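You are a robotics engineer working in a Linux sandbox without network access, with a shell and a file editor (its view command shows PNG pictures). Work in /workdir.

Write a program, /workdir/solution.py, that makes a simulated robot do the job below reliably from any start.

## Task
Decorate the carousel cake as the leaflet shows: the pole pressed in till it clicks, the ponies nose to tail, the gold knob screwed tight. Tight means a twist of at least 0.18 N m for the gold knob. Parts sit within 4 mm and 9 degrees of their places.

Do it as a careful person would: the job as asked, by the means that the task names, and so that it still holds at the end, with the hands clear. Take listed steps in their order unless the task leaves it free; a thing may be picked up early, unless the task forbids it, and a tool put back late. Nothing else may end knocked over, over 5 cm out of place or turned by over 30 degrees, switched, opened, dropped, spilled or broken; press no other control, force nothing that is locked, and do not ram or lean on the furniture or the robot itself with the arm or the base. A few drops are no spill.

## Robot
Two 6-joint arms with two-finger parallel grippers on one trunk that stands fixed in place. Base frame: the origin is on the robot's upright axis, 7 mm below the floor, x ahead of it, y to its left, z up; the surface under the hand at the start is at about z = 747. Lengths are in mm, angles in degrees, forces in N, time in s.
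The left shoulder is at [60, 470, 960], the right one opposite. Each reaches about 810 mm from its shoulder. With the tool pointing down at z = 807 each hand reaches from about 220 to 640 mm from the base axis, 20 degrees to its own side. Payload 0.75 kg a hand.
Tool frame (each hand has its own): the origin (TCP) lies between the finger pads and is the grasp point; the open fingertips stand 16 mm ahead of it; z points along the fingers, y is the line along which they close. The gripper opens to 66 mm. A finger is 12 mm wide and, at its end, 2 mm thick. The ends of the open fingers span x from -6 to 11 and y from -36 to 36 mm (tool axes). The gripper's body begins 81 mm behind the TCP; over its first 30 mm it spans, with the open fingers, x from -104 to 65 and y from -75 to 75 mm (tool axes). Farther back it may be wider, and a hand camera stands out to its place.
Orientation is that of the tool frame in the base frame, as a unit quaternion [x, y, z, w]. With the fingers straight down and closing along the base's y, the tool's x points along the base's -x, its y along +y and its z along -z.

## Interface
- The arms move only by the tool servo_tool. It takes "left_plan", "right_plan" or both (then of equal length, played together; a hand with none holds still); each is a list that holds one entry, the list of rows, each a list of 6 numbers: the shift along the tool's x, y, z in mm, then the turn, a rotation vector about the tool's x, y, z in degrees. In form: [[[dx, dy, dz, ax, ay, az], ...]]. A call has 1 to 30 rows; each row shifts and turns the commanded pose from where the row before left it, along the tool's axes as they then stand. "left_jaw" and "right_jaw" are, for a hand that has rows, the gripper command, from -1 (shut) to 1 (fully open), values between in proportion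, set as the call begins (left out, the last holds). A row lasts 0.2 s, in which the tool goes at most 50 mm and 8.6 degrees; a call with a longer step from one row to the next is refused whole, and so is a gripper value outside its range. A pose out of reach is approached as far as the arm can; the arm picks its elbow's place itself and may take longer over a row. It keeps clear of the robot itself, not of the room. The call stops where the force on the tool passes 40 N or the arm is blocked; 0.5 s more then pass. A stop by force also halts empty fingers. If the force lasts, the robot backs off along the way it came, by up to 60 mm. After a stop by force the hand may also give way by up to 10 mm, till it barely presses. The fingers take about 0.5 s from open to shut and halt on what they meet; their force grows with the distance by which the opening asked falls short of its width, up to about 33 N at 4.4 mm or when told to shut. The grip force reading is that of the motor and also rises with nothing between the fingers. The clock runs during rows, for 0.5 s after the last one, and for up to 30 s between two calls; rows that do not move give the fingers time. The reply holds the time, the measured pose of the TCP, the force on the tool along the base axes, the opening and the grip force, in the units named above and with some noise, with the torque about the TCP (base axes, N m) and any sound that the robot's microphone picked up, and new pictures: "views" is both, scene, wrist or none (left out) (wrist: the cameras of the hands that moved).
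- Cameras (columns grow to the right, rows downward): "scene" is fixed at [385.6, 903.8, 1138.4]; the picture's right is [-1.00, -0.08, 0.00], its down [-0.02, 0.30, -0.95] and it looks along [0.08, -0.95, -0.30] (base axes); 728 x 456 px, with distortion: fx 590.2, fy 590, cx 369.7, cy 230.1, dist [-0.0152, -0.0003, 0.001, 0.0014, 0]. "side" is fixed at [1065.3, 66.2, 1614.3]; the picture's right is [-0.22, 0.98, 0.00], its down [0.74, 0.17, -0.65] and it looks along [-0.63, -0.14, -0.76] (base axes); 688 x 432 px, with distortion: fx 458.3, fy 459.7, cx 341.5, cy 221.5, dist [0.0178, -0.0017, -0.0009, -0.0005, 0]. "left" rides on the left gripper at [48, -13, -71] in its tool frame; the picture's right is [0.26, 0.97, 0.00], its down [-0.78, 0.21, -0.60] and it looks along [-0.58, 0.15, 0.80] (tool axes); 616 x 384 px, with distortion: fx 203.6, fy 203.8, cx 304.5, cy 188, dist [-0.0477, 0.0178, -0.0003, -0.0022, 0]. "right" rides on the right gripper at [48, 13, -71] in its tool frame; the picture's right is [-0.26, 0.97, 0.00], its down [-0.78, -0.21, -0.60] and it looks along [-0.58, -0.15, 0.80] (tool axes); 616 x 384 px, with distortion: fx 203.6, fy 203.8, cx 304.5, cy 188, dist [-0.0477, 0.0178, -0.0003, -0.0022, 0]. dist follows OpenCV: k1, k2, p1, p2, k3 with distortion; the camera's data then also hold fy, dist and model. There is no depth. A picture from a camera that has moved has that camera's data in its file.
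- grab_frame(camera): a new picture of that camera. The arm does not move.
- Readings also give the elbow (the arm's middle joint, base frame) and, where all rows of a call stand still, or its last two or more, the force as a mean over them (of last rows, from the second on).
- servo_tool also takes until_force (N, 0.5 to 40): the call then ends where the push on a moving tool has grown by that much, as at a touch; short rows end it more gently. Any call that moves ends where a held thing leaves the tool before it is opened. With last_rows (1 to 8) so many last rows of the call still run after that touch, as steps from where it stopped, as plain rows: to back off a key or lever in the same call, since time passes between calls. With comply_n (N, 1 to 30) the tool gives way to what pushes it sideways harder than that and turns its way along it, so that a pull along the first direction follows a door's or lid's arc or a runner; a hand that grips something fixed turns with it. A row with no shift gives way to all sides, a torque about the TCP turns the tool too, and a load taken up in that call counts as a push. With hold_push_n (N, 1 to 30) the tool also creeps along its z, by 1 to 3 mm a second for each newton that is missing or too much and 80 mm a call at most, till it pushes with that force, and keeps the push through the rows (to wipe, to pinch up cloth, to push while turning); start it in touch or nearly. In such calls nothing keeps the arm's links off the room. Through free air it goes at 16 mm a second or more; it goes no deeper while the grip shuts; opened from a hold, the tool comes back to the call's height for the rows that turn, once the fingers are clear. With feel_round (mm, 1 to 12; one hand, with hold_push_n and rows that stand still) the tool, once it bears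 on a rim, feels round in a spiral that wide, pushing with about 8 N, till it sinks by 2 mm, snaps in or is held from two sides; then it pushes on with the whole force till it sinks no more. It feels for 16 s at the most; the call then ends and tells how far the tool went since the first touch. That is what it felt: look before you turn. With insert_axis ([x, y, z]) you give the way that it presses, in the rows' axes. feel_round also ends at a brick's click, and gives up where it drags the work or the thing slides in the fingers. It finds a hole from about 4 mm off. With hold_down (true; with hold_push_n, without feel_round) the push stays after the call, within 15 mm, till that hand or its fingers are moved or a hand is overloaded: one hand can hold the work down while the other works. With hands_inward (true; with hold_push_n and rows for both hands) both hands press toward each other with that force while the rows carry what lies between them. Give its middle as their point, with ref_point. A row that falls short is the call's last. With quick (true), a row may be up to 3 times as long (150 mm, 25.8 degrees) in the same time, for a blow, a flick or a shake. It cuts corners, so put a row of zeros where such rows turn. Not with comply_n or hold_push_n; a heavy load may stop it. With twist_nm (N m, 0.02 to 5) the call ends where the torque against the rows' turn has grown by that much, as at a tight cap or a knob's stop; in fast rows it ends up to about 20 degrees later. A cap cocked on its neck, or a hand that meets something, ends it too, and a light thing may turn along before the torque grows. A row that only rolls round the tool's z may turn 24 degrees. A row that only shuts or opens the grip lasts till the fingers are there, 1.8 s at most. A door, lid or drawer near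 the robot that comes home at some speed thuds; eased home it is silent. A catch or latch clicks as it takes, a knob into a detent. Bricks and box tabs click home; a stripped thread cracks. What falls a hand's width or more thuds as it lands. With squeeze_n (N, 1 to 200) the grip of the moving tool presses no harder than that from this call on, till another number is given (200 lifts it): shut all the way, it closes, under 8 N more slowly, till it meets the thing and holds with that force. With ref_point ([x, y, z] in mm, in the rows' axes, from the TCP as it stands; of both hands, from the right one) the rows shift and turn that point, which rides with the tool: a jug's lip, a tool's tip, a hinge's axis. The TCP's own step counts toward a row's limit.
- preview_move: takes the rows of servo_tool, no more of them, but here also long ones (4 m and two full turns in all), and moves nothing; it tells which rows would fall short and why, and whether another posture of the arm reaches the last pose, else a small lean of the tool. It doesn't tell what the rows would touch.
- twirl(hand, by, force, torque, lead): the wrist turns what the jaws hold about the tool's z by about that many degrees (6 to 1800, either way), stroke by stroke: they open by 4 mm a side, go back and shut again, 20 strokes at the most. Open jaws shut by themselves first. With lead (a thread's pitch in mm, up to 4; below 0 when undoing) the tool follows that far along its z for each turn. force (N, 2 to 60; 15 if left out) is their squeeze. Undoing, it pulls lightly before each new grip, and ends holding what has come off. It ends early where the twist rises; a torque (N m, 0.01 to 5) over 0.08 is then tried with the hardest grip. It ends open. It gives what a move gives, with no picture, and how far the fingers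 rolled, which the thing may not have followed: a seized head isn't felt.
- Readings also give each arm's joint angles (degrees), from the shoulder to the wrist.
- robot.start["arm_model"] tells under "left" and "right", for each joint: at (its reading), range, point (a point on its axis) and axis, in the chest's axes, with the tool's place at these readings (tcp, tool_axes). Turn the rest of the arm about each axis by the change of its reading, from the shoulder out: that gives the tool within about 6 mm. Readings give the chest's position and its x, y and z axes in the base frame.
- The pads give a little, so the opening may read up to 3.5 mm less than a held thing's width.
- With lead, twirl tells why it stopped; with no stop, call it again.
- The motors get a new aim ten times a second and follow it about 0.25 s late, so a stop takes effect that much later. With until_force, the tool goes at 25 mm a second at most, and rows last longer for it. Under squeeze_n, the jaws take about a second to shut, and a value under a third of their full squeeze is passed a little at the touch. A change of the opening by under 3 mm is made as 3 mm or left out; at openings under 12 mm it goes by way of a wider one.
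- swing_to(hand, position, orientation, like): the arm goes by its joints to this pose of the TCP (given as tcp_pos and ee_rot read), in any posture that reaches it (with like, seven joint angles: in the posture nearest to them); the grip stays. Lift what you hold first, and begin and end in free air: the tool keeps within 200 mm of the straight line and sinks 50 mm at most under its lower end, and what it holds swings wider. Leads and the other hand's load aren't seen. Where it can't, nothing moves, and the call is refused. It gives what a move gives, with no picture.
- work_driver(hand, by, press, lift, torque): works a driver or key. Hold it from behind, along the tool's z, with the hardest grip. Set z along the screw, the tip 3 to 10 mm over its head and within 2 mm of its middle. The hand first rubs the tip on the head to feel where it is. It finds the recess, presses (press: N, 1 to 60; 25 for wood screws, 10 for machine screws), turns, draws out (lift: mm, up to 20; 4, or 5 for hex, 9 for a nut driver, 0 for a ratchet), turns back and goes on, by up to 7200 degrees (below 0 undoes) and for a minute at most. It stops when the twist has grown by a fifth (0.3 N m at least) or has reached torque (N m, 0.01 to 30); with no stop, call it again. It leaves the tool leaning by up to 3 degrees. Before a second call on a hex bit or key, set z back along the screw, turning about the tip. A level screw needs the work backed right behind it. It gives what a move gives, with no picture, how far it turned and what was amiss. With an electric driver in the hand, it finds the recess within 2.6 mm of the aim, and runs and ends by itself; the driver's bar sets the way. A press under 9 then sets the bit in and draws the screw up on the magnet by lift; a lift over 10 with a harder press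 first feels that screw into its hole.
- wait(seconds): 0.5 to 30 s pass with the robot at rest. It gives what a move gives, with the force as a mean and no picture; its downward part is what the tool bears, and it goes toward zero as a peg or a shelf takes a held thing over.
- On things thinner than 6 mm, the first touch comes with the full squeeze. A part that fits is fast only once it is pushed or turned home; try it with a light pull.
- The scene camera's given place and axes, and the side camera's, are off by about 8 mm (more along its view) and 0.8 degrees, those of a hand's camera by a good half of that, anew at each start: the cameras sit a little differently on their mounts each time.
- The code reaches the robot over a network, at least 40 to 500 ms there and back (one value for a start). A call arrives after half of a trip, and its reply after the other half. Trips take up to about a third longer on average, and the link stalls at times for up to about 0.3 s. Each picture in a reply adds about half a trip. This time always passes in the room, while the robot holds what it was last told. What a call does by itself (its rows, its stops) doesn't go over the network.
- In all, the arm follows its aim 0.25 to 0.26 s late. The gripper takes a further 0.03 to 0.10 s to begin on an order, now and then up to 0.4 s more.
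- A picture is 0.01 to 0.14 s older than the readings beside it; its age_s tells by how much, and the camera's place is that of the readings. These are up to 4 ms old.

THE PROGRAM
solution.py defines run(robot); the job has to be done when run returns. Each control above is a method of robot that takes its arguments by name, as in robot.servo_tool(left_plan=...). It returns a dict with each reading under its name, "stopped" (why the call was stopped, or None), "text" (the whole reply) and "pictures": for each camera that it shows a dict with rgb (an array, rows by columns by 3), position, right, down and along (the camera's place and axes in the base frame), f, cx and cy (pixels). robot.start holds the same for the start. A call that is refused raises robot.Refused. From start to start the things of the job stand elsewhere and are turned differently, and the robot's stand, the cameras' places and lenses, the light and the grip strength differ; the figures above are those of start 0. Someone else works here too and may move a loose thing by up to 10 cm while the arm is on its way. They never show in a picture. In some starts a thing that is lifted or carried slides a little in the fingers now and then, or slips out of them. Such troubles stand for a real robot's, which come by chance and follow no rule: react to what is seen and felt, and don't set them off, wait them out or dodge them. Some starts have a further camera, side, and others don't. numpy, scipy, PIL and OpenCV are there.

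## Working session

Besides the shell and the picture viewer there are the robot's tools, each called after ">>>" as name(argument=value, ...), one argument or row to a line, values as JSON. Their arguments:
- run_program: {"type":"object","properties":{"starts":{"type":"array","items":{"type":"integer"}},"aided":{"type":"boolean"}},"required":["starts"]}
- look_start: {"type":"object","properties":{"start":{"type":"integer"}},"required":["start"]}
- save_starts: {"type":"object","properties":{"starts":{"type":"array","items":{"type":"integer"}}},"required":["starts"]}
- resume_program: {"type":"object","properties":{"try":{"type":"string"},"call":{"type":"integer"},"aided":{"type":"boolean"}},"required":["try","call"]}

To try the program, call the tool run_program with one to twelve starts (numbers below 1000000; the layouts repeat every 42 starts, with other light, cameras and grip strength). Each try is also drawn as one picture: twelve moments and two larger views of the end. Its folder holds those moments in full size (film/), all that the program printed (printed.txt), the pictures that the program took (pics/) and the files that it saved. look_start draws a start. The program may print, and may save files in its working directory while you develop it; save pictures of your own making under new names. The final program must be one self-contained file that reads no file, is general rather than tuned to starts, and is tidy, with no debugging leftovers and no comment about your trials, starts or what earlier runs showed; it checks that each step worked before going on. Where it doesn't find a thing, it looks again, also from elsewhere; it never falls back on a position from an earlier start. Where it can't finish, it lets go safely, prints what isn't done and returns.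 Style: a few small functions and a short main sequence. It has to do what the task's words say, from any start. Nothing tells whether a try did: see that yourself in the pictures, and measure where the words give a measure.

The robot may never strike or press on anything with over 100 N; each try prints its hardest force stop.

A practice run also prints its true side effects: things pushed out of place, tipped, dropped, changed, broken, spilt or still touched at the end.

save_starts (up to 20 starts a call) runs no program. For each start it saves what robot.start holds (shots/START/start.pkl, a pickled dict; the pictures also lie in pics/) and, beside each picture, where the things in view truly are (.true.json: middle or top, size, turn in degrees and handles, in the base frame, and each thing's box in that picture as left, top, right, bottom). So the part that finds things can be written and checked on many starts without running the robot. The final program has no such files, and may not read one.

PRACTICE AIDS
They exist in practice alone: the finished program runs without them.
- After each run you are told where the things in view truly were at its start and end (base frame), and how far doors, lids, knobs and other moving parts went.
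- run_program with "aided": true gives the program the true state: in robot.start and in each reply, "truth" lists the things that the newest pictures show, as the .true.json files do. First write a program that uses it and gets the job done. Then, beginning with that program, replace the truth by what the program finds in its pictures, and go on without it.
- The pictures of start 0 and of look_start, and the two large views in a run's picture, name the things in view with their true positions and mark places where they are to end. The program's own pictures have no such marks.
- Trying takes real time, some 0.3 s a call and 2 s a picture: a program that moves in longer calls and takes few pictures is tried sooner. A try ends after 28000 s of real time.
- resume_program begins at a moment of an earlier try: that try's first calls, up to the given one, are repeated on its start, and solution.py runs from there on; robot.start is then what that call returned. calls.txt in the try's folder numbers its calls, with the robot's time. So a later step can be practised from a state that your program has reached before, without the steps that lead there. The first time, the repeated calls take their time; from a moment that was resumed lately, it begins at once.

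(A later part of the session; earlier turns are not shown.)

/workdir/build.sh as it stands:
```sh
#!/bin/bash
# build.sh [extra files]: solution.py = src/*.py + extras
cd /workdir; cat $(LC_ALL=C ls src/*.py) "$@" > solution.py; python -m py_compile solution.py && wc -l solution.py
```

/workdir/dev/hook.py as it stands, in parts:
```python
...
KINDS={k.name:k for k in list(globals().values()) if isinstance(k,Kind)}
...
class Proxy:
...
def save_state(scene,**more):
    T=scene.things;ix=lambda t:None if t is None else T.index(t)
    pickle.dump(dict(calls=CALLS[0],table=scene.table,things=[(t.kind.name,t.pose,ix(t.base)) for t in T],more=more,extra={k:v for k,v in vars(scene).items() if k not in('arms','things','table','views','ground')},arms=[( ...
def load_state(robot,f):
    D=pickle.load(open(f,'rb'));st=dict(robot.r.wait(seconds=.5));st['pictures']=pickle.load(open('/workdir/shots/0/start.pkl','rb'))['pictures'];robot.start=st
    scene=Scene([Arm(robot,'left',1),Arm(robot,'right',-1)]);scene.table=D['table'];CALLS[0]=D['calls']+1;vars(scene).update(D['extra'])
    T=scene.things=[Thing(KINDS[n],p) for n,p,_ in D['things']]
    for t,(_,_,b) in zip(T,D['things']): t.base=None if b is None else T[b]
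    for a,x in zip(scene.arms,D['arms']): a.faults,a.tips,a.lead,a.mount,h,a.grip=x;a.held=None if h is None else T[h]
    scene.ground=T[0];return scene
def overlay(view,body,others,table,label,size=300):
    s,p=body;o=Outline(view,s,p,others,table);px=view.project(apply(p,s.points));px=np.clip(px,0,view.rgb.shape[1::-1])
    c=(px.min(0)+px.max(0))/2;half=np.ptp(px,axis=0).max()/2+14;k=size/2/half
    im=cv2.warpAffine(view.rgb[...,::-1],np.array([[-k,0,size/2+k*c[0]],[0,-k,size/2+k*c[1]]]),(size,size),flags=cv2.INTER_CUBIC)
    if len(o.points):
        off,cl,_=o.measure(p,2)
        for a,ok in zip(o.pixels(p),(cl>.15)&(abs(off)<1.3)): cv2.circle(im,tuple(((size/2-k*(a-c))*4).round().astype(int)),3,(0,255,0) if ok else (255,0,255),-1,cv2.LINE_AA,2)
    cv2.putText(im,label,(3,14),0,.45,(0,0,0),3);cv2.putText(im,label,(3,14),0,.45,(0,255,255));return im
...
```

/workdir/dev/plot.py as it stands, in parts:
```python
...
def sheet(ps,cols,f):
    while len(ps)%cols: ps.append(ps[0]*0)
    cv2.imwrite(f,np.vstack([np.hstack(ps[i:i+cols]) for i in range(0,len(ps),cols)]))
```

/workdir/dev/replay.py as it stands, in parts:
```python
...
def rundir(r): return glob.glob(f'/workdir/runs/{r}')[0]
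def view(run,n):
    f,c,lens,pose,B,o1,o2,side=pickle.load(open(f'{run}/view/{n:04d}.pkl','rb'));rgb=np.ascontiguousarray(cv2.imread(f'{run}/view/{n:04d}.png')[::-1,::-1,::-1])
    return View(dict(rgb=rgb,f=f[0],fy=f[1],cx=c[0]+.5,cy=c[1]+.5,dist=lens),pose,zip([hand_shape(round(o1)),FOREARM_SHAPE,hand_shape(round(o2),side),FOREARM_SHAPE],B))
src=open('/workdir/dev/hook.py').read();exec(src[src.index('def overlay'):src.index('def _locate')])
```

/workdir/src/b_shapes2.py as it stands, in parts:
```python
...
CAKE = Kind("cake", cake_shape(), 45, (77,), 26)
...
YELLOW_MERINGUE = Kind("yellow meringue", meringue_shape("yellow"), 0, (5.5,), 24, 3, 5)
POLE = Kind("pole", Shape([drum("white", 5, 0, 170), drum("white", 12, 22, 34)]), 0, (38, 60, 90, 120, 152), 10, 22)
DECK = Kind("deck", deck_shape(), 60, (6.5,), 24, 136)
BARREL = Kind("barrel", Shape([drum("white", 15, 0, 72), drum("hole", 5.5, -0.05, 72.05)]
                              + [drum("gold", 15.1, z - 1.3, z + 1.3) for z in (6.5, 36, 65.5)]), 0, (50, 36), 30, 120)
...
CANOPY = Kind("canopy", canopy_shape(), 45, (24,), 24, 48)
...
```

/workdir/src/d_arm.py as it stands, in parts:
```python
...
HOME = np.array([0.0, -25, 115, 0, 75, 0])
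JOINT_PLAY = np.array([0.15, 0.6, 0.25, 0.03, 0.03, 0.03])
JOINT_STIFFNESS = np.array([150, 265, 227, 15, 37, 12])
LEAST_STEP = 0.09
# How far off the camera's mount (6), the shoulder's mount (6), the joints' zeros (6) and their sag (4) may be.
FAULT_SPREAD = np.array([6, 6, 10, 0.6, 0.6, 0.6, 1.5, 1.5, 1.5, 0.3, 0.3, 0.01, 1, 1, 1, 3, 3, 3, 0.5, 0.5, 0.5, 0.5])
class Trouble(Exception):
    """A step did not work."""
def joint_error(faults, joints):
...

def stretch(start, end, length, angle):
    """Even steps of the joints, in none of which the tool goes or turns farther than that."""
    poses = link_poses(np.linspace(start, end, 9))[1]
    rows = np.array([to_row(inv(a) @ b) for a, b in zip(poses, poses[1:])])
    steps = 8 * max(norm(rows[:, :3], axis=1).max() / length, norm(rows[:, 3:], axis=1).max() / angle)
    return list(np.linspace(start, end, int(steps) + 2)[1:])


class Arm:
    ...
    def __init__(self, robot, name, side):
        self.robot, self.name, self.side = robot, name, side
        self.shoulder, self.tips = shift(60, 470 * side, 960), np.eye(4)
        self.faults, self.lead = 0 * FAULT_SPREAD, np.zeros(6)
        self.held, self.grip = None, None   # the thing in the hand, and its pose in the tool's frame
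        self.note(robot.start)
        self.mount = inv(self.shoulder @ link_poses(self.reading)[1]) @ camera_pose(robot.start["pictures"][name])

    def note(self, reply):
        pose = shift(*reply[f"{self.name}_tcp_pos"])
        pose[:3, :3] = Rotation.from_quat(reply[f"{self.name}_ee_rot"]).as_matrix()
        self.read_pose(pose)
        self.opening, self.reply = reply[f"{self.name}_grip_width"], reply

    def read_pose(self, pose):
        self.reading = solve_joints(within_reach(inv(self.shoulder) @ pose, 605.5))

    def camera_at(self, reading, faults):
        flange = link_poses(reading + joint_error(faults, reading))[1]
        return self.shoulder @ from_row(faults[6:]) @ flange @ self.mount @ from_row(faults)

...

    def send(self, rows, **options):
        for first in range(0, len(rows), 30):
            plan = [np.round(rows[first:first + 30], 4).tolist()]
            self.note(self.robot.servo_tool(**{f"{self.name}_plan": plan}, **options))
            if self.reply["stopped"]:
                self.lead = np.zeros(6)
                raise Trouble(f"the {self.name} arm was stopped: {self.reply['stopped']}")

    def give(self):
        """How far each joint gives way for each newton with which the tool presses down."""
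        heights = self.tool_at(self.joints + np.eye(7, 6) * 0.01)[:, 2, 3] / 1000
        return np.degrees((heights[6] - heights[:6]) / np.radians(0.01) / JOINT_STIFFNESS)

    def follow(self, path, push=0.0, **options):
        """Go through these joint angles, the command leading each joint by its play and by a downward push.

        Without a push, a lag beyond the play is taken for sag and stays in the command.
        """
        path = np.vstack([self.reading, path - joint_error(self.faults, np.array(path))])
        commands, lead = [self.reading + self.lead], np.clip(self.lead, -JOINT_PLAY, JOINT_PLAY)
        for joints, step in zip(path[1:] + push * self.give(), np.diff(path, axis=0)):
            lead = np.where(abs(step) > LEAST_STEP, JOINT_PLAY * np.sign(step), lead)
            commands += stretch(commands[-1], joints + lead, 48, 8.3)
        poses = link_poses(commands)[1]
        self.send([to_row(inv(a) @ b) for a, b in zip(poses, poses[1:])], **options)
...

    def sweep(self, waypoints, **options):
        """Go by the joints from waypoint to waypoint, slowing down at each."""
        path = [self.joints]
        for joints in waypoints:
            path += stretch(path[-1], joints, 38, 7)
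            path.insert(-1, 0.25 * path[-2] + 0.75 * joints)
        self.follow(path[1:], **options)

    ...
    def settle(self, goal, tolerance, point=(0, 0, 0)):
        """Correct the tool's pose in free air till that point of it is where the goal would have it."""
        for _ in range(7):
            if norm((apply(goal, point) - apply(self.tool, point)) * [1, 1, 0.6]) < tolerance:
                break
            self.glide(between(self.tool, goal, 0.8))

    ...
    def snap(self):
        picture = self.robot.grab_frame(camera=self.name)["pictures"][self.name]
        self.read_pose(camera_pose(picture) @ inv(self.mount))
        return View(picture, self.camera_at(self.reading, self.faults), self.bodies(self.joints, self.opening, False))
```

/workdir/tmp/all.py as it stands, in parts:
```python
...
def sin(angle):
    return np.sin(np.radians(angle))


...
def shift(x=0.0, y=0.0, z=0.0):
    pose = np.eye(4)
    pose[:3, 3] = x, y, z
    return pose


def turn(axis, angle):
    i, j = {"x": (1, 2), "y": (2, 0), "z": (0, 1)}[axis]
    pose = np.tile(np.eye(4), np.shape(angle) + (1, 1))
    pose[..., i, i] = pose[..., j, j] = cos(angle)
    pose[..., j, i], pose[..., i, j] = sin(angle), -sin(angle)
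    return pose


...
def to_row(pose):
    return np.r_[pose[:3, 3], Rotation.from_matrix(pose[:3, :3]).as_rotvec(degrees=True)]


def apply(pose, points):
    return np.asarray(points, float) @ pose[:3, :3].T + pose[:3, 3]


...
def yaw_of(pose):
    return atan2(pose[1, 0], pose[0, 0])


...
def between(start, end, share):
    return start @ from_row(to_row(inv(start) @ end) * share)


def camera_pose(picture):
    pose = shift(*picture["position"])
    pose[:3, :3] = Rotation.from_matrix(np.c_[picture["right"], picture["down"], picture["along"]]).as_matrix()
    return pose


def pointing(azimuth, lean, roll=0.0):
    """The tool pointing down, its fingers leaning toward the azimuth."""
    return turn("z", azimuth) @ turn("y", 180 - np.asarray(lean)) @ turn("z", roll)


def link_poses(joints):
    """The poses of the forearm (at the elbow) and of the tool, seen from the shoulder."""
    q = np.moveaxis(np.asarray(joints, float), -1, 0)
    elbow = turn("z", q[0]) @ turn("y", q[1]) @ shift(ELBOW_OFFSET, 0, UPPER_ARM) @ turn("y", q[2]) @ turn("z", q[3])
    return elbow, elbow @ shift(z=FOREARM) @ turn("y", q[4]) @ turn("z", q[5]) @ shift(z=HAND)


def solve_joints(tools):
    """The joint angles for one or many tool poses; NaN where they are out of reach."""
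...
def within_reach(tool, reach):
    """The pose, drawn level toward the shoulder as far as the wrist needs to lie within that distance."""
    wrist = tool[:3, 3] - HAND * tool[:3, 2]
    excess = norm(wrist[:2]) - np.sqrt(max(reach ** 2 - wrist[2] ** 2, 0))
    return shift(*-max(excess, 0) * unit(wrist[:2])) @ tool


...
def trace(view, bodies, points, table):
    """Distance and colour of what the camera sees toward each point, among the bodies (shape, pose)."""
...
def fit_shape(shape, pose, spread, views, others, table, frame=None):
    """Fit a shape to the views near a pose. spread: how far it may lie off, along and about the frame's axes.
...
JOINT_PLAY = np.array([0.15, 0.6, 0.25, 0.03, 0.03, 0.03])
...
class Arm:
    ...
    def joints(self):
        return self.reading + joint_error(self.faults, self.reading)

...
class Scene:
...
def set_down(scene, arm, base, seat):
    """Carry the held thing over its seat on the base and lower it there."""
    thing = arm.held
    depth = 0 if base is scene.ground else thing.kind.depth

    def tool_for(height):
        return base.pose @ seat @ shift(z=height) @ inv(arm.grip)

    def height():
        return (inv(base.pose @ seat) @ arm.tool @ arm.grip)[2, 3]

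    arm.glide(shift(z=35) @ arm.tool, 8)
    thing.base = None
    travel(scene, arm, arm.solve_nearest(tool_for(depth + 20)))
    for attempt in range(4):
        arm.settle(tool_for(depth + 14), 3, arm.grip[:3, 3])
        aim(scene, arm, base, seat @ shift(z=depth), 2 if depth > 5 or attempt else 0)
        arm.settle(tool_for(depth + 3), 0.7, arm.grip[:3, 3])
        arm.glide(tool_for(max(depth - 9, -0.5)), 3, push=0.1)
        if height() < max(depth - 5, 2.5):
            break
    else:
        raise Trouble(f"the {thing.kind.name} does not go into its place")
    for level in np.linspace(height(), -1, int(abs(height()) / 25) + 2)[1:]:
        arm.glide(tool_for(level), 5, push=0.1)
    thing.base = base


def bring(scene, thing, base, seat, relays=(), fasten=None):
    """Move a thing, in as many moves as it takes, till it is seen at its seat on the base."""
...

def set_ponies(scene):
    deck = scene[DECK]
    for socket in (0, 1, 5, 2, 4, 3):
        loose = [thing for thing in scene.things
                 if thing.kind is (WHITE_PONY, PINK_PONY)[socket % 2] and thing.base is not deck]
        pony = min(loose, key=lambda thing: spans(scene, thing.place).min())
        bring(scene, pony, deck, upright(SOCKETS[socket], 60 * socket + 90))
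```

View /workdir/tmp/a.png

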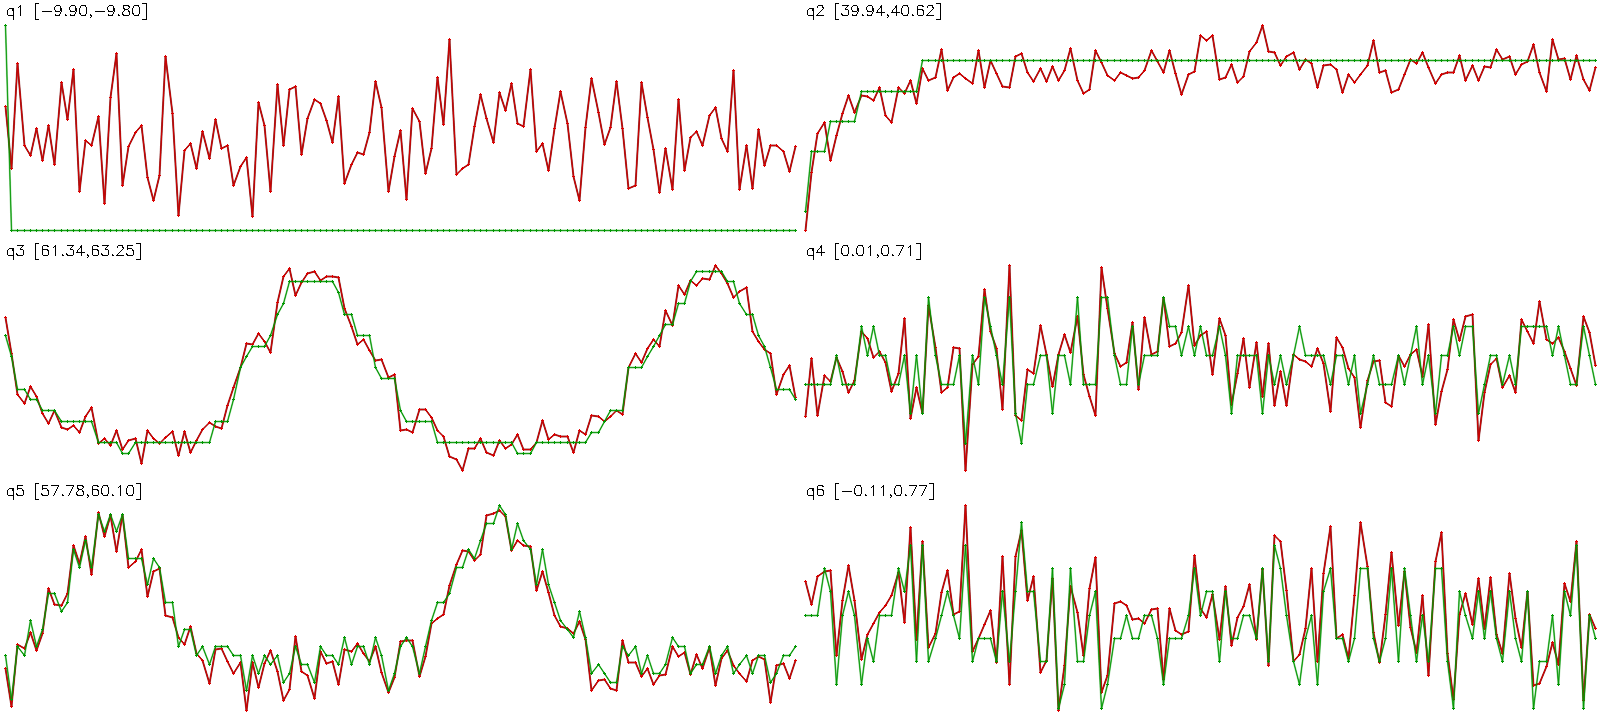

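```bash
cd /workdir && cat > dev/jsim.py <<'E'
import sys;sys.path.insert(0,'/workdir')
from dev.lib import *
class Sim:
    def __init__(s,q,sig=.17,fr=1,seed=0): s.q=q.copy();s.c=q.copy();s.last=q.copy();s.t=q.copy();s.sig=sig;s.fr=fr;s.rng=np.random.default_rng(seed);s.trace=[]
    def tick(s,c):
        if abs(c-s.last).max()>.19: s.last=c;s.t=c+s.rng.normal(size=6)*s.sig
        load=(sin(s.q[1]+11)+sin(s.q[1]+s.q[2]))/1.8;f=np.array([.33,.22+.66*load,.33,.06,.06,.08])*s.fr
        e=s.t-s.q;s.q=s.q+(e-np.clip(e,-f,f))*np.array([.45,.6,.7,.8,.8,.8]);s.trace.append(s.q)
    def go(s,C):
        for c in C: s.tick((s.c+c)/2);s.tick(c);s.c=c
        for _ in range(4): s.tick(s.c)
        return s.q
if __name__=='__main__':
    D=pickle.load(open(glob.glob('runs/015*/play.pkl')[0],'rb'));C=np.array([d[1] for d in D]);Q=np.array([d[2] for d in D]);S=[Sim(C[0,a],seed=a) for a in (0,1)];M=np.array([[S[a].go([c[a]]) for a in (0,1)] for c in C])
    for n in range(6):
        for X in (Q,M):
            E=(C-X)[28*n:28*n+28];dn,up=E[6:14],E[17:24];print(n,C[28*n,0,1:3].round(),'half',((up.mean(0)-dn.mean(0))/2).mean(0),'sd',np.sqrt((up.var(0,ddof=1)+dn.var(0,ddof=1)).mean(0)/2),'mid',((up.mean(0)+dn.mean(0))/2).mean(0)[[1,2,4]])
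    import dev.kin as kin
    s,log=pickle.load(open('runs/008_start0/log.pkl','rb'));L=[l for l in log if l[0]=='j'];J=np.degrees([kin.joints(l[2],'right') for l in L]);C=np.degrees([kin.ik('right',l[1]['right']) for l in L]);E=C-J
    print('start0',(E[22:30].mean(0)-E[58:].mean(0))/2,E[55:].std(0))
    for sig in (.05,.1,.17): S=Sim(C[0],sig);E=C-np.array([S.go([c]) for c in C]);print(sig,(E[22:30].mean(0)-E[58:].mean(0))/2,E[55:].std(0))
E
python dev/jsim.py
```

```text
0 [30. 64.] half [0.27 0.86 0.13 0.08 0.16 0.08] sd [0.05 0.09 0.17 0.13 0.19 0.12] mid [-0.93  0.02 -0.31]
0 [30. 64.] half [0.29 0.86 0.38 0.04 0.02 0.04] sd [0.11 0.13 0.15 0.13 0.15 0.1 ] mid [ 0.03 -0.03  0.04]
1 [40. 62.] half [0.28 0.82 0.25 0.13 0.12 0.07] sd [0.06 0.12 0.22 0.11 0.23 0.09] mid [-0.99  0.07 -0.29]
1 [40. 62.] half [0.24 0.86 0.41 0.04 0.05 0.1 ] sd [0.11 0.14 0.12 0.2  0.13 0.14] mid [0.01 0.13 0.03]
2 [24. 90.] half [0.28 0.79 0.25 0.12 0.11 0.11] sd [0.07 0.08 0.14 0.15 0.18 0.16] mid [-0.66 -0.17 -0.12]
2 [24. 90.] half [ 0.28  0.84  0.29  0.04 -0.01  0.01] sd [0.12 0.16 0.1  0.12 0.11 0.17] mid [-0.02  0.03 -0.07]
3 [  8. 113.] half [0.26 0.64 0.32 0.05 0.15 0.17] sd [0.07 0.08 0.09 0.13 0.13 0.13] mid [-0.43 -0.2   0.13]
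3 [  8. 113.] half [0.33 0.68 0.34 0.06 0.05 0.08] sd [0.1  0.16 0.18 0.16 0.11 0.18] mid [ 0.02  0.03 -0.01]
4 [37. 52.] half [ 0.29  0.83  0.27  0.16  0.08 -0.03] sd [0.06 0.13 0.23 0.25 0.22 0.24] mid [-1.11 -0.04 -0.32]
4 [37. 52.] half [0.18 0.82 0.26 0.06 0.1  0.  ] sd [0.16 0.17 0.15 0.11 0.11 0.14] mid [ 0.05 -0.02 -0.01]
5 [ -8. 132.] half [0.22 0.42 0.36 0.04 0.09 0.12] sd [0.11 0.09 0.07 0.14 0.12 0.19] mid [-0.17 -0.31  0.31]
5 [ -8. 132.] half [0.41 0.55 0.38 0.01 0.07 0.15] sd [0.06 0.16 0.1  0.17 0.12 0.13] mid [-0.03  0.03  0.03]
start0 [ 0.14 -0.6   0.32  0.11  0.09  0.23] [0.07 0.1  0.09 0.19 0.13 0.2 ]
0.05 [ 0.37 -0.86  0.41  0.11  0.15  0.16] [0.04 0.11 0.07 0.08 0.07 0.06]
0.1 [ 0.36 -0.85  0.39  0.08  0.14  0.15] [0.06 0.15 0.09 0.12 0.08 0.07]
0.17 [ 0.31 -0.82  0.36  0.01  0.13  0.14] [0.09 0.17 0.13 0.14 0.11 0.11]
```

```bash
cd /workdir && cat > dev/jtune.py <<'E'
import sys;sys.path.insert(0,'/workdir')
from dev.jsim import *
class A:
    def __init__(s,sim,P): s.sim=sim;s.P=P;s.off=np.array([0,-.4,.2,0,.2,0]);s.lead=np.zeros(6);s.scale=np.ones(6);s.note();s.calls=0
    def note(s): s.reading=s.sim.q+s.sim.rng.normal(size=6)*.012
    @property
    def tool(s): return link_poses(s.reading)[1]
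    def play(s,q): return np.array([s.P['w'],(.22+.66*(sin(q[1]+11)+sin(q[1]+q[2]))/1.8)*s.P['s'],s.P['e'],.05,.05,.05])*s.scale
    def follow(s,path):
        P=s.P;path=np.vstack([s.reading,path]);C=[s.reading+s.lead];s.calls+=1
        if P['old']:
            lead=np.clip(s.lead,-JOINT_PLAY,JOINT_PLAY)
            for q,st in zip(path[1:],np.diff(path,axis=0)): lead=np.where(abs(st)>.09,JOINT_PLAY*np.sign(st),lead);C.append(q+lead)
        else:
            for i in range(1,len(path)):
                way=np.clip((path[i]-path[max(i-P['back'],0)])/P['least'],-1,1);way=np.sign(way)*abs(way)**P['pow'];C.append(path[i]+way*s.play(path[i]))
                if i==1 and P['pre']: C.insert(1,path[0]+way*s.play(path[0]))
        s.sim.go([s.sim.c+c-C[0] for c in C[1:]]);s.note();s.lead=C[-1]-s.reading
        if P['old']: s.lead=np.clip(s.lead,-JOINT_PLAY,JOINT_PLAY)
        else:
            p=s.play(s.reading);moved=s.reading-path[0];exp=np.where(abs(moved)>P['mv'],np.sign(moved)*p,np.clip(s.lead,-p,p));ex=s.lead-exp
            s.scale[:3]=np.clip(s.scale+P['gp']*ex*np.sign(exp)/p,.6,1.5)[:3];s.lead-=P['g']*ex
    def glide(s,goal,step):
        row=to_row(inv(s.tool)@goal);s.follow([solve_joints(between(s.tool,goal,x)) for x in np.linspace(0,1,int(norm(row[:3])/step)+2)[1:]])
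def trial(P,seed):
    rng=np.random.default_rng(seed);lean=rng.uniform(10,40);G=turn('z',10)@shift(rng.uniform(440,560)+200*sin(lean),0,rng.uniform(-200,0))@pointing(rng.uniform(-20,20),lean);pt=inv(G)[:3,:3]@[0,0,-70]
    T=lambda h:shift(z=h)@G;sim=Sim(solve_joints(T(20)),.15,rng.uniform(.65,1.05),seed);a=A(sim,P);sim.c=sim.c+a.off
    for h,tol in ((14,3),(3,P['tol'])):
        for _ in range(7):
            if norm((apply(T(h),pt)-apply(a.tool,pt))*[1,1,.5])<tol: break
            a.glide(between(a.tool,T(h),P['k']),15)
    n=a.calls;sim.trace=[];a.glide(T(-9),P['step']);X=link_poses(sim.trace)[1]@np.r_[pt,1]-np.r_[apply(G,pt),1];e=norm(X[:,:2],axis=1);i=np.argmax(X[:,2]<0)
    sim.trace=[];a.glide(T(30),8);Y=link_poses(sim.trace)[1]@np.r_[pt,1]-np.r_[apply(G,pt),1]
    return n,e[0],e[i],e[-1],X[-1,2]+9,norm(Y[:,:2],axis=1).max()
base=dict(old=0,w=.25,s=.8,e=.27,back=2,least=.08,pow=1,pre=0,mv=.05,g=.5,gp=0,tol=.9,k=1,step=3)
for ch in eval(sys.argv[1]):
    R=np.array([trial({**base,**ch},i) for i in range(150)]);print(ch,'calls %.1f'%R[:,0].mean(),'rms settle,entry,end,z,liftmax',np.sqrt(np.nanmean(R[:,1:]**2,0)))
E
export OMP_NUM_THREADS=1 OPENBLAS_NUM_THREADS=1; python dev/jtune.py "[dict(old=1,k=.8),{},dict(k=.8),dict(pre=1),dict(back=1),dict(back=9),dict(least=.15),dict(least=.04),dict(pow=2),dict(g=.3),dict(g=.8),dict(gp=.1),dict(mv=99),dict(step=6),dict(step=15),dict(w=.18,e=.2),dict(s=.7)]"
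```

```text
{'old': 1, 'k': 0.8} calls 5.5 rms settle,entry,end,z,liftmax [1.31 1.56 2.   2.74 3.83]
{} calls 5.0 rms settle,entry,end,z,liftmax [0.95 1.18 1.63 2.23 2.96]
{'k': 0.8} calls 5.4 rms settle,entry,end,z,liftmax [0.99 1.29 1.53 2.1  2.99]
{'pre': 1} calls 4.8 rms settle,entry,end,z,liftmax [0.99 1.45 1.55 2.07 2.86]
{'back': 1} calls 5.0 rms settle,entry,end,z,liftmax [0.93 1.18 1.55 2.23 2.84]
{'back': 9} calls 5.0 rms settle,entry,end,z,liftmax [0.95 1.18 1.69 2.24 3.02]
{'least': 0.15} calls 5.0 rms settle,entry,end,z,liftmax [1.05 1.21 1.56 2.06 2.96]
{'least': 0.04} calls 5.1 rms settle,entry,end,z,liftmax [1.19 1.26 1.66 2.07 3.07]
{'pow': 2} calls 4.9 rms settle,entry,end,z,liftmax [0.98 1.2  1.56 2.2  2.91]
{'g': 0.3} calls 5.5 rms settle,entry,end,z,liftmax [1.01 1.31 1.44 1.79 3.01]
{'g': 0.8} calls 5.0 rms settle,entry,end,z,liftmax [1.23 1.3  1.72 2.28 3.13]
{'gp': 0.1} calls 4.8 rms settle,entry,end,z,liftmax [1.02 1.17 1.6  2.04 3.01]
{'mv': 99} calls 5.0 rms settle,entry,end,z,liftmax [0.95 1.28 1.75 2.2  3.48]
{'step': 6} calls 5.0 rms settle,entry,end,z,liftmax [1.14 1.26 1.66 2.25 3.  ]
{'step': 15} calls 5.0 rms settle,entry,end,z,liftmax [1.64 1.48 1.47 2.13 2.93]
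{'w': 0.18, 'e': 0.2} calls 4.9 rms settle,entry,end,z,liftmax [0.97 1.25 1.7  1.95 3.22]
{'s': 0.7} calls 5.1 rms settle,entry,end,z,liftmax [1.01 1.22 1.6  2.09 3.16]
```

```bash
cd /workdir && python - <<'E'
from dev.ed import sub
sub('dev/jtune.py',";ex=s.lead-exp",";ex=path[-1]-s.reading if P.get('plain') else s.lead-exp")
E
export OMP_NUM_THREADS=1 OPENBLAS_NUM_THREADS=1; python dev/jtune.py "[dict(plain=1,back=1,least=l,g=g,pow=p) for l,p in ((.1,1),(.2,1),(.12,2)) for g in (.2,.35,.5)]"
```

```text
{'plain': 1, 'back': 1, 'least': 0.1, 'g': 0.2, 'pow': 1} calls 6.3 rms settle,entry,end,z,liftmax [0.99 1.39 1.42 2.13 3.05]
{'plain': 1, 'back': 1, 'least': 0.1, 'g': 0.35, 'pow': 1} calls 5.3 rms settle,entry,end,z,liftmax [1.03 1.17 1.49 1.91 3.02]
{'plain': 1, 'back': 1, 'least': 0.1, 'g': 0.5, 'pow': 1} calls 4.9 rms settle,entry,end,z,liftmax [0.95 1.2  1.47 1.99 2.78]
{'plain': 1, 'back': 1, 'least': 0.2, 'g': 0.2, 'pow': 1} calls 6.2 rms settle,entry,end,z,liftmax [0.96 1.37 1.37 2.22 2.98]
{'plain': 1, 'back': 1, 'least': 0.2, 'g': 0.35, 'pow': 1} calls 5.4 rms settle,entry,end,z,liftmax [0.89 1.33 1.46 2.33 2.99]
{'plain': 1, 'back': 1, 'least': 0.2, 'g': 0.5, 'pow': 1} calls 4.8 rms settle,entry,end,z,liftmax [0.96 1.25 1.65 2.58 2.88]
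{'plain': 1, 'back': 1, 'least': 0.12, 'g': 0.2, 'pow': 2} calls 6.2 rms settle,entry,end,z,liftmax [0.94 1.43 1.43 2.15 3.06]
{'plain': 1, 'back': 1, 'least': 0.12, 'g': 0.35, 'pow': 2} calls 5.3 rms settle,entry,end,z,liftmax [0.96 1.21 1.63 2.2  3.  ]
{'plain': 1, 'back': 1, 'least': 0.12, 'g': 0.5, 'pow': 2} calls 4.8 rms settle,entry,end,z,liftmax [0.91 1.3  1.57 2.16 2.84]
```

```bash
cd /workdir && python - <<'E'
from dev.ed import sub
sub('src/d_*','''JOINT_PLAY = np.array([0.15, 0.6, 0.25, 0.03, 0.03, 0.03])\n''','')
sub('src/d_*','''LEAST_STEP = 0.09\n''','')
sub('src/d_*','''def stretch(''','''def joint_play(joints):
    """How far friction makes each joint trail its command."""
    return np.array([0.25, 0.18 + 0.3 * (sin(joints[1] + 11) + sin(joints[1] + joints[2])), 0.27, 0.05, 0.05, 0.05])


def leverage(joints):
    """How far the tool goes along each axis for a degree of each joint."""
    places = link_poses(joints + np.eye(7, 6) * 0.01)[1][:, :3, 3]
    return (places[:6] - places[6]).T / 0.01


def stretch(''')
sub('src/d_*','''        self.shoulder, self.tips = shift(60, 470 * side, 960), np.eye(4)
        self.faults, self.lead = 0 * FAULT_SPREAD, np.zeros(6)
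''','''        self.shoulder, self.tips, self.faults = shift(60, 470 * side, 960), np.eye(4), 0 * FAULT_SPREAD
''')
sub('src/d_*','''        self.note(robot.start)
''','''        self.note(robot.start)
        self.command, self.heard = self.reading, ""
''')
s=open('src/d_arm.py').read()
s=s[:s.index('    def note(')]+'''    def note(self, reply):
        joints = np.delete(reply[f"{self.name}_joint angles"], 2) * [-self.side, 1, 1, -self.side, 1, -self.side]
        rounding = reply[f"{self.name}_tcp_pos"] - (self.shoulder @ link_poses(joints)[1])[:3, 3]
        self.reading = joints + np.linalg.pinv(leverage(joints)) @ rounding
        self.opening, self.reply = reply[f"{self.name}_grip_width"], reply

'''+s[s.index('    def camera_at('):s.index('    def send(')]+'''    def send(self, rows, **options):
        for first in range(0, len(rows), 30):
            plan = [np.round(rows[first:first + 30], 4).tolist()]
            self.note(self.robot.servo_tool(**{f"{self.name}_plan": plan}, **options))
            self.heard += self.reply.get("heard", "")
            if self.reply["stopped"]:
                self.command = self.reading
                raise Trouble(f"the {self.name} arm {self.reply['stopped']}")

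    def follow(self, path, push=0.0, **options):
        """Go through these joint angles, the command leading each joint by its play and by a downward push (N).

        Without a push the tool is taken to be in free air, and what it misses its aim by is made up for later.
        """
        path = np.vstack([self.reading, path - joint_error(self.faults, np.array(path))])
        give = -push * np.degrees(np.degrees(leverage(path[-1])[2] / 1000) / JOINT_STIFFNESS)
        commands = [self.command]
        for joints, step in zip(path[1:], np.diff(path, axis=0)):
            commands += stretch(commands[-1], joints + give + joint_play(joints) * np.clip(step / 0.1, -1, 1), 48, 8.3)
        poses = link_poses(commands)[1]
        self.send([to_row(inv(a) @ b) for a, b in zip(poses, poses[1:])], **options)
        self.command = commands[-1] - (0 if push else 0.5) * np.clip(path[-1] - self.reading, -1, 1)

'''+s[s.index('    def sweep('):]
s=s.replace("self.glide(between(self.tool, goal, 0.8))","self.glide(goal)").replace("[1, 1, 0.6]","[1, 1, 0.5]")
s=s.replace('''        self.read_pose(camera_pose(picture) @ inv(self.mount))
''','''        self.reading = solve_joints(within_reach(inv(self.shoulder) @ camera_pose(picture) @ inv(self.mount), 605.5))
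''')
open('src/d_arm.py','w').write(s)
sub('src/b_shapes2.py','(38, 60, 90, 120, 152)','(37,)')
sub('src/i_*','tool_for(depth + 3), 0.7','tool_for(depth + 3), 0.9')
sub('dev/hook.py','a.faults,a.tips,a.lead,a.mount,ix','a.faults,a.tips,a.command,a.mount,ix')
sub('dev/hook.py','a.faults,a.tips,a.lead,a.mount,h,a.grip=x;','a.faults,a.tips,a.command,a.mount,h,a.grip=x;a.command=a.command+a.reading*(a.command[2]<10);')
sub('src/j_*','def set_ponies','''def press_home(scene, arm):
    """Press the held pole down, harder and harder, till it clicks."""
    start = arm.tool
    for push in range(6, 40, 4):
        if "snap" not in arm.heard:
            arm.glide(shift(z=(arm.tool - start)[2, 3]) @ start, push=push)
    arm.follow([arm.joints], push=0.1)
    if "snap" not in arm.heard:
        raise Trouble("the pole did not click")


def set_ponies''')
E
cat > dev/e8.py <<'E'
def run(robot):
    robot=Proxy(robot);S=load_state(robot,'/workdir/runs/014_start7/state_73.pkl');c=S[CAKE]
    bring(S,S[POLE],c,shift(z=68),fasten=press_home)
    bring(S,S[DECK],S[POLE],shift(z=34)@turn('z',-yaw_of(S[POLE].pose)))
    bring(S,S[BARREL],S[POLE],shift(z=50))
    set_ponies(S)
    bring(S,S[CANOPY],S[POLE],shift(z=122))
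_N=next_move
def next_move(S,t,b,*a):
    assert t.base is not b or 'pony' in t.kind.name
    return _N(S,t,b,*a)
E
./build.sh dev/hook.py dev/e8.py; cat > lg <<'E'
#!/bin/bash
# lg RUN [from] [to] [grep -v pattern]
awk -F'[][]' -v a=${2:-0} -v b=${3:-99999} '$2>=a && $2<=b' /workdir/runs/$1/log.txt | grep -Ev "${4:-FOUND}" | sed -E 's/ +/ /g; s/\[ /[/g; s/ \]/]/g; s/([0-9]\.[0-9])[0-9]+([] ])/\1\2/g' | cut -c1-150
E
chmod +x lg
```

```text
1324 solution.py
```

>>> resume_program(
  try="014_start7",
  call=73,
)

```text
start 7: the program crashed; ended at 235 s after 62 calls; force stops 0; side effects: fair deck is still touched; picture: runs/019_start7/film.png
truly, at the start (base frame, mm): carousel ring cake middle [468.0, -72.0, 791.0], turned -91.0 degrees; carousel deck middle [496.0, 183.0, 754.0], turned -76.0 degrees; carousel barrel middle [412.0, -391.0, 782.0], turned -57.0 degrees; white sugar pony middle [543.0, -287.0, 791.0], turned -84.0 degrees; pink sugar pony middle [495.0, -371.0, 791.0], turned -84.0 degrees; white sugar pony middle [559.0, -443.0, 791.0], turned -84.0 degrees; pink sugar pony middle [551.0, -365.0, 791.0], turned -84.0 degrees; white sugar pony middle [503.0, -448.0, 791.0], turned -84.0 degrees; pink sugar pony middle [488.0, -293.0, 791.0], turned -84.0 degrees; striped canopy middle [296.0, 185.0, 764.0], turned -86.0 degrees; blue flag middle [421.0, 304.0, 777.0], turned -93.0 degrees; pink meringue middle [347.0, -261.0, 760.0], turned -161.0 degrees; yellow meringue middle [276.0, -129.0, 760.0], turned -5.0 degrees; pink meringue middle [528.0, -550.0, 760.0], turned -118.0 degrees; yellow meringue middle [308.0, -430.0, 760.0], turned 88.0 degrees; pink meringue middle [463.0, -573.0, 760.0], turned 33.0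 degrees
truly, at the end (base frame, mm): carousel ring cake middle [467.0, -69.0, 791.0], turned -90.0 degrees; carousel deck middle [469.0, -72.0, 1004.0], turned -60.0 degrees; carousel barrel middle [412.0, -391.0, 782.0], turned -57.0 degrees; white sugar pony middle [543.0, -287.0, 791.0], turned -84.0 degrees; pink sugar pony middle [495.0, -371.0, 791.0], turned -84.0 degrees; white sugar pony middle [559.0, -443.0, 791.0], turned -84.0 degrees; pink sugar pony middle [551.0, -365.0, 791.0], turned -84.0 degrees; white sugar pony middle [503.0, -448.0, 791.0], turned -84.0 degrees; pink sugar pony middle [488.0, -293.0, 791.0], turned -84.0 degrees; striped canopy middle [296.0, 185.0, 764.0], turned -86.0 degrees; blue flag middle [423.0, 304.0, 777.0], turned -93.0 degrees; pink meringue middle [347.0, -261.0, 760.0], turned -161.0 degrees; yellow meringue middle [354.0, -114.0, 772.0], turned -162.0 degrees; pink meringue middle [528.0, -550.0, 760.0], turned -118.0 degrees; yellow meringue middle [308.0, -430.0, 760.0], turned 88.0 degrees; pink meringue middle [463.0, -573.0, 760.0], turned 33.0 degrees
Traceback (most recent call last):
  File "solution.py", line 1317, in run
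    bring(S,S[DECK],S[POLE],shift(z=34)@turn('z',-yaw_of(S[POLE].pose)))
    ~~~~~^^^^^^^^^^^^^^^^^^^^^^^^^^^^^^^^^^^^^^^^^^^^^^^^^^^^^^^^^^^^^^^
  File "solution.py", line 1297, in g
    r=f(*a,**k);after(r,*a,**k);return r
  File "solution.py", line 1166, in bring
    set_down(scene, arm, holder, inv(holder.pose) @ pose)
    ~~~~~~~~^^^^^^^^^^^^^^^^^^^^^^^^^^^^^^^^^^^^^^^^^^^^^
  File "solution.py", line 1144, in set_down
    aim(scene, arm, base, seat @ shift(z=depth), 2 if depth > 5 or attempt else 0)
    ~~~^^^^^^^^^^^^^^^^^^^^^^^^^^^^^^^^^^^^^^^^^^^^^^^^^^^^^^^^^^^^^^^^^^^^^^^^^^^
  File "solution.py", line 1121, in aim
    raise Trouble(f"the {base.kind.name} is not where it was")
<run_path>.Trouble: the pole is not where it was
```

```bash
cd /workdir; sed -i 's/([0-9]\\.\[0-9\])/&/' lg; ./lg '019*' 0 9999 'settle [23]|STATE' | head -100
```

```text
[74] PLAN pole 2 cost 3.5 left lean 49 h 44 from [360. 322. 753.] to cake [466. -70. 812.] turn 17
[77] locate pole 1 seen 0.7 d [2.8 -0.6 0.1] dtilt 0.2 at [362.7 321.4 752.7] tilt 0.1 yaw 27.6
[79] settle 1 calls 1 err [0.6 -0.1 0.8]
[80] grasp opening 8.6
[81] glide {} err [0.7 0.1 -1.4] F [2.3, -0.1, -6.5] open 8.6
[89] locate cake 3 seen 0.7 d [-0.5 1.6 -0.1] dtilt 0.0 at [465.7 -68.2 743.4] tilt 0.0 yaw -0.4
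[89] locate pole 3 seen 0.7 d [1.8 0.1 0.0] dtilt 0.6 at [467.3 -68. 845.2] tilt 1.0 yaw 44.1
[96] settle 0.9 calls 7 err [-0.6 0.2 -1.5]
[97] glide {'push': 0.1} err [0.3 -1.4 5.8] F [0.0, -0.7, 4.0] open 8.6
[104] locate cake 3 seen 0.7 d [-0.9 1.4 0.1] dtilt 0.0 at [464.8 -66.8 743.5] tilt 0.0 yaw -0.4
[104] locate pole 3 seen 0.7 d [0.0 0.1 0.0] dtilt 0.2 at [463.6 -67.8 844.1] tilt 0.1 yaw 44.2
[110] settle 0.9 calls 6 err [0.2 -0.4 1.3]
[111] glide {'push': 0.1} err [0.4 -1.2 2.9] F [1.8, -2.8, 5.2] open 8.6
[112] glide {'push': 0.1} err [0.6 -1.5 3.] F [-0.2, -0.2, 5.8] open 8.6
[113] glide {'push': 6} err [0.2 0.4 -0.2] F [-1.4, 0.0, 4.1] open 8.6
[114] glide {'push': 10} err [0.4 0.7 -0.3] F [1.7, -4.0, 7.3] open 8.6
[115] glide {'push': 14} err [0.5 0.9 -0.3] F [-3.3, 0.7, 13.5] open 8.6
[116] REPLY servo_tool {'heard': 'snap'} None
[116] glide {'push': 18} err [1.0 1.4 -0.9] F [8.5, -10.8, 16.0] open 8.6
[119] glide {} err [-0.4 0.6 -4.1] F [9.1, -10.5, -4.0] open 19.8
[120] locate pole 1 seen 0.7 d [-1.4 -0.2 0.6] dtilt 2.1 at [464.6 -67.0 812.8] tilt 0.6 yaw 43.5
[120] sits True [-0.1 -0.2 1.2 0.6 0.1 43.8]
[120] PLAN deck 2 cost 4.3 left lean 42 h 14 from [493. 186. 744.] to pole [465. -67. 847.] turn 16
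[122] locate deck 1 seen 0.9 d [1.1 -0.2 0.7] dtilt 0.0 at [494.0 185.4 744.7] tilt 0.0 yaw -15.8
[126] settle 1 calls 3 err [0.3 0.3 -0.4]
[127] grasp opening 23.1
[128] glide {} err [0.6 0.4 -2.1] F [7.7, -4.1, -7.7] open 23.1
[135] locate pole 3 seen 0.0 FAILED d [0. 0. 0.] dtilt 0.0 at [464.6 -67.0 812.8] tilt 0.6 yaw 43.5
```

```bash
cd /workdir && cat > dev/show.py <<'E'
import sys,glob,cv2,numpy as np;sys.path.insert(0,'/workdir')
from dev.plot import sheet
run,what=glob.glob(f'/workdir/runs/{sys.argv[1]}')[0],sys.argv[2];R=[[int(x) for x in a.split('-')] for a in sys.argv[3:]]
F=[f for f in sorted(glob.glob(f'{run}/{what}/*.[jp][pn]g')) if any(r[0]<=int(f.split('/')[-1][:4])<=r[-1] for r in R)];P=[]
for f in F:
    im=cv2.imread(f)
    if what=='view': cv2.putText(im,f[-8:-4],(3,14),0,.5,(0,255,255))
    P.append(im)
print(len(P));sheet(P[:24 if what=='fit' else 9],min(len(P),6 if what=='fit' else 3),'/workdir/tmp/a.png')
E
python dev/show.py '019*' view 82-89 129-135
```

```text
6
```

View /workdir/tmp/a.png

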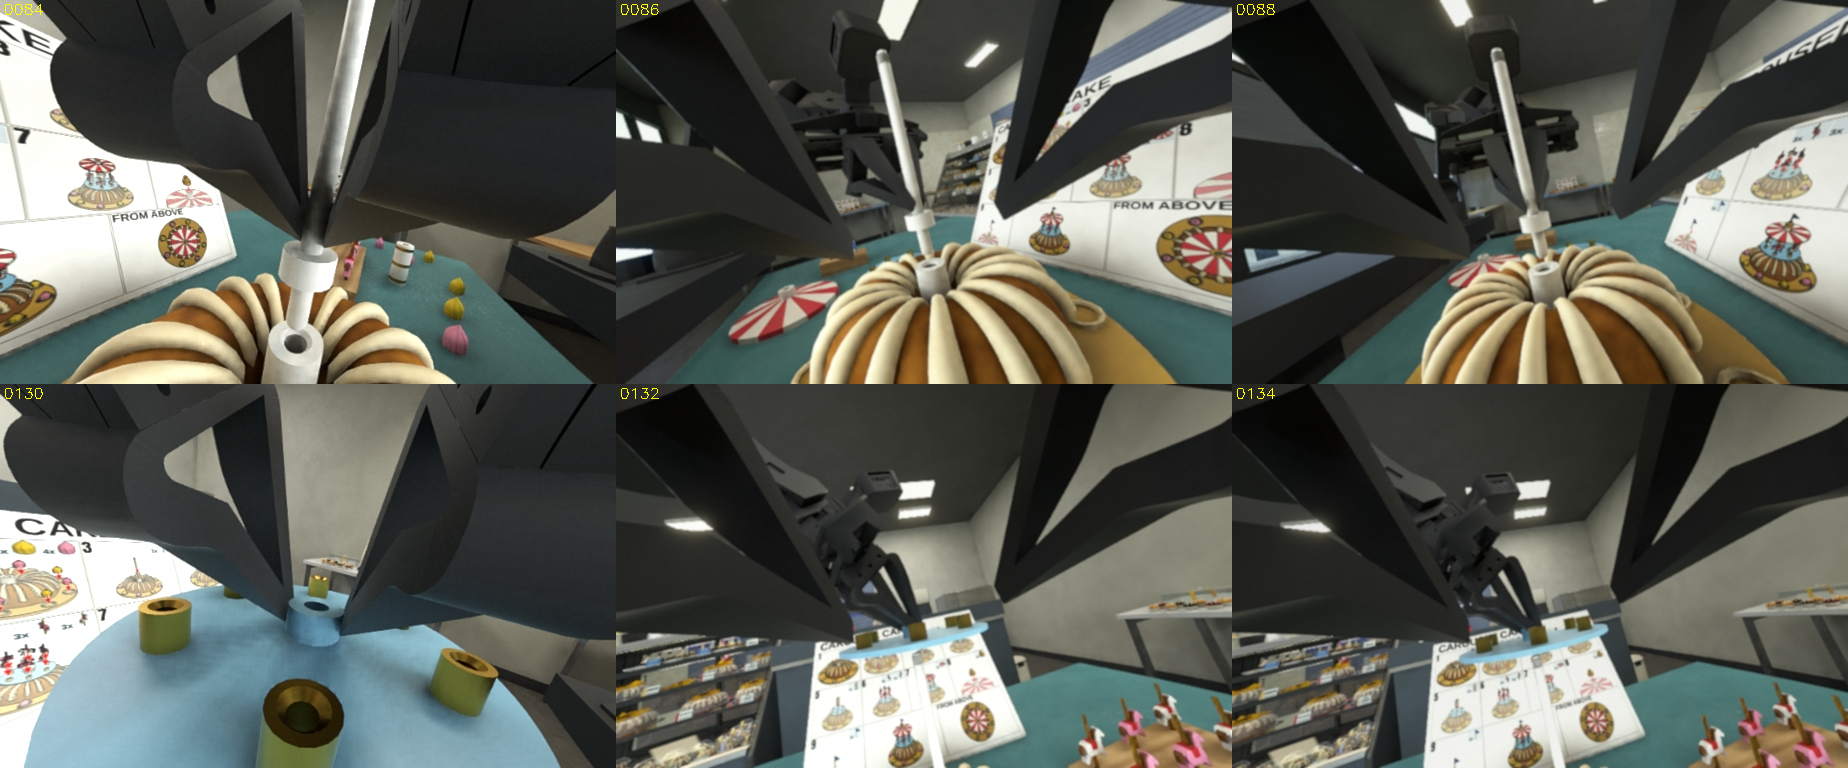

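```bash
cd /workdir && cat > dev/sub.py <<'E'
import sys;sys.path.insert(0,'/workdir')
from dev.replay import *
run=rundir(sys.argv[1]);np.set_printoptions(precision=1)
for f in sorted(glob.glob(run+'/fit/*.pkl')):
    snap,i,ns,spread,frame,table=pickle.load(open(f,'rb'))
    if len(ns)<2 or None in ns or not int(sys.argv[2])<=ns[0]<=int(sys.argv[3]): continue
    B=[(KINDS[n].shape,p) for n,p in snap];b=B.pop(i);V=[view(run,n) for n in ns];print(ns[0],snap[i][0],end=': ')
    for name,v in (('all',V),('own',V[:1]),('obs',V[1:])):
        p,seen=fit_shape(*b,spread,v,B,table,frame);print(name,'%.2f'%seen,(p-b[1])[:3,3],end=' ')
    print()
E
python dev/sub.py '019*' 0 999; python dev/sub.py '014*' 0 999; python - <<'E'
import sys;sys.path.insert(0,'/workdir')
from dev.replay import *
run=rundir('019*');snap,i,ns,spread,frame,table=pickle.load(open(sorted(glob.glob(run+'/fit/*.pkl'))[-1],'rb'))
B=[(KINDS[n].shape,p) for n,p in snap];b=B.pop([n for n,_ in snap].index('deck'));P=[]
for n in ns[:2]:
    v=view(run,n);p,seen=fit_shape(*b,[1,1,1,1.5,1.5,3],[v],B,table);print(seen,p[:3,3],to_row(inv(b[1])@p));P.append(overlay(v,(b[0],p),B,table,'',600))
sheet(P,2,'tmp/b.png')
E
python dev/show.py '019*' fit 77-89 120-122
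```

```text
84 cake: all 0.78 [-0.6  1.6 -0.2] own 0.90 [-0.1 -0.1  0.7] obs 0.83 [-0.3  2.  -0.5] 
84 pole: all 0.76 [1.8 0.1 0. ] own 0.76 [1.4 0.9 0.6] obs 0.94 [ 2.   2.8 -1.2] 
99 cake: all 0.77 [-1.   1.4  0.1] own 0.93 [-0.4 -0.3  0.8] obs 0.85 [-0.7  1.8 -0.3] 
99 pole: all 0.74 [0.1 0.1 0.1] own 0.76 [-0.1  0.6  0.5] obs 0.92 [ 0.2  3.  -0.9] 
130 pole: all 0.00 [0. 0. 0.] own 0.00 [0. 0. 0.] obs 0.00 [0. 0. 0.] 
87 cake: all 0.84 [-0.5  1.   0.1] own 0.91 [ 0.4 -0.2 -0.2] obs 0.82 [-0.3  1.8 -0.3] 
87 pole: all 0.82 [0.3 0.4 0. ] own 0.59 [0.3 1.1 0.5] obs 0.95 [ 0.4  0.  -0.1] 
0.8260869565217391 [467.03 -68.8  994.63] [ 0.72 -0.31  0.32 -0.29 -0.1   0.21]
0.9155555555555556 [467.87 -68.63 993.42] [ 1.57 -0.18 -0.88 -0.31 -0.19  0.2 ]
9
```

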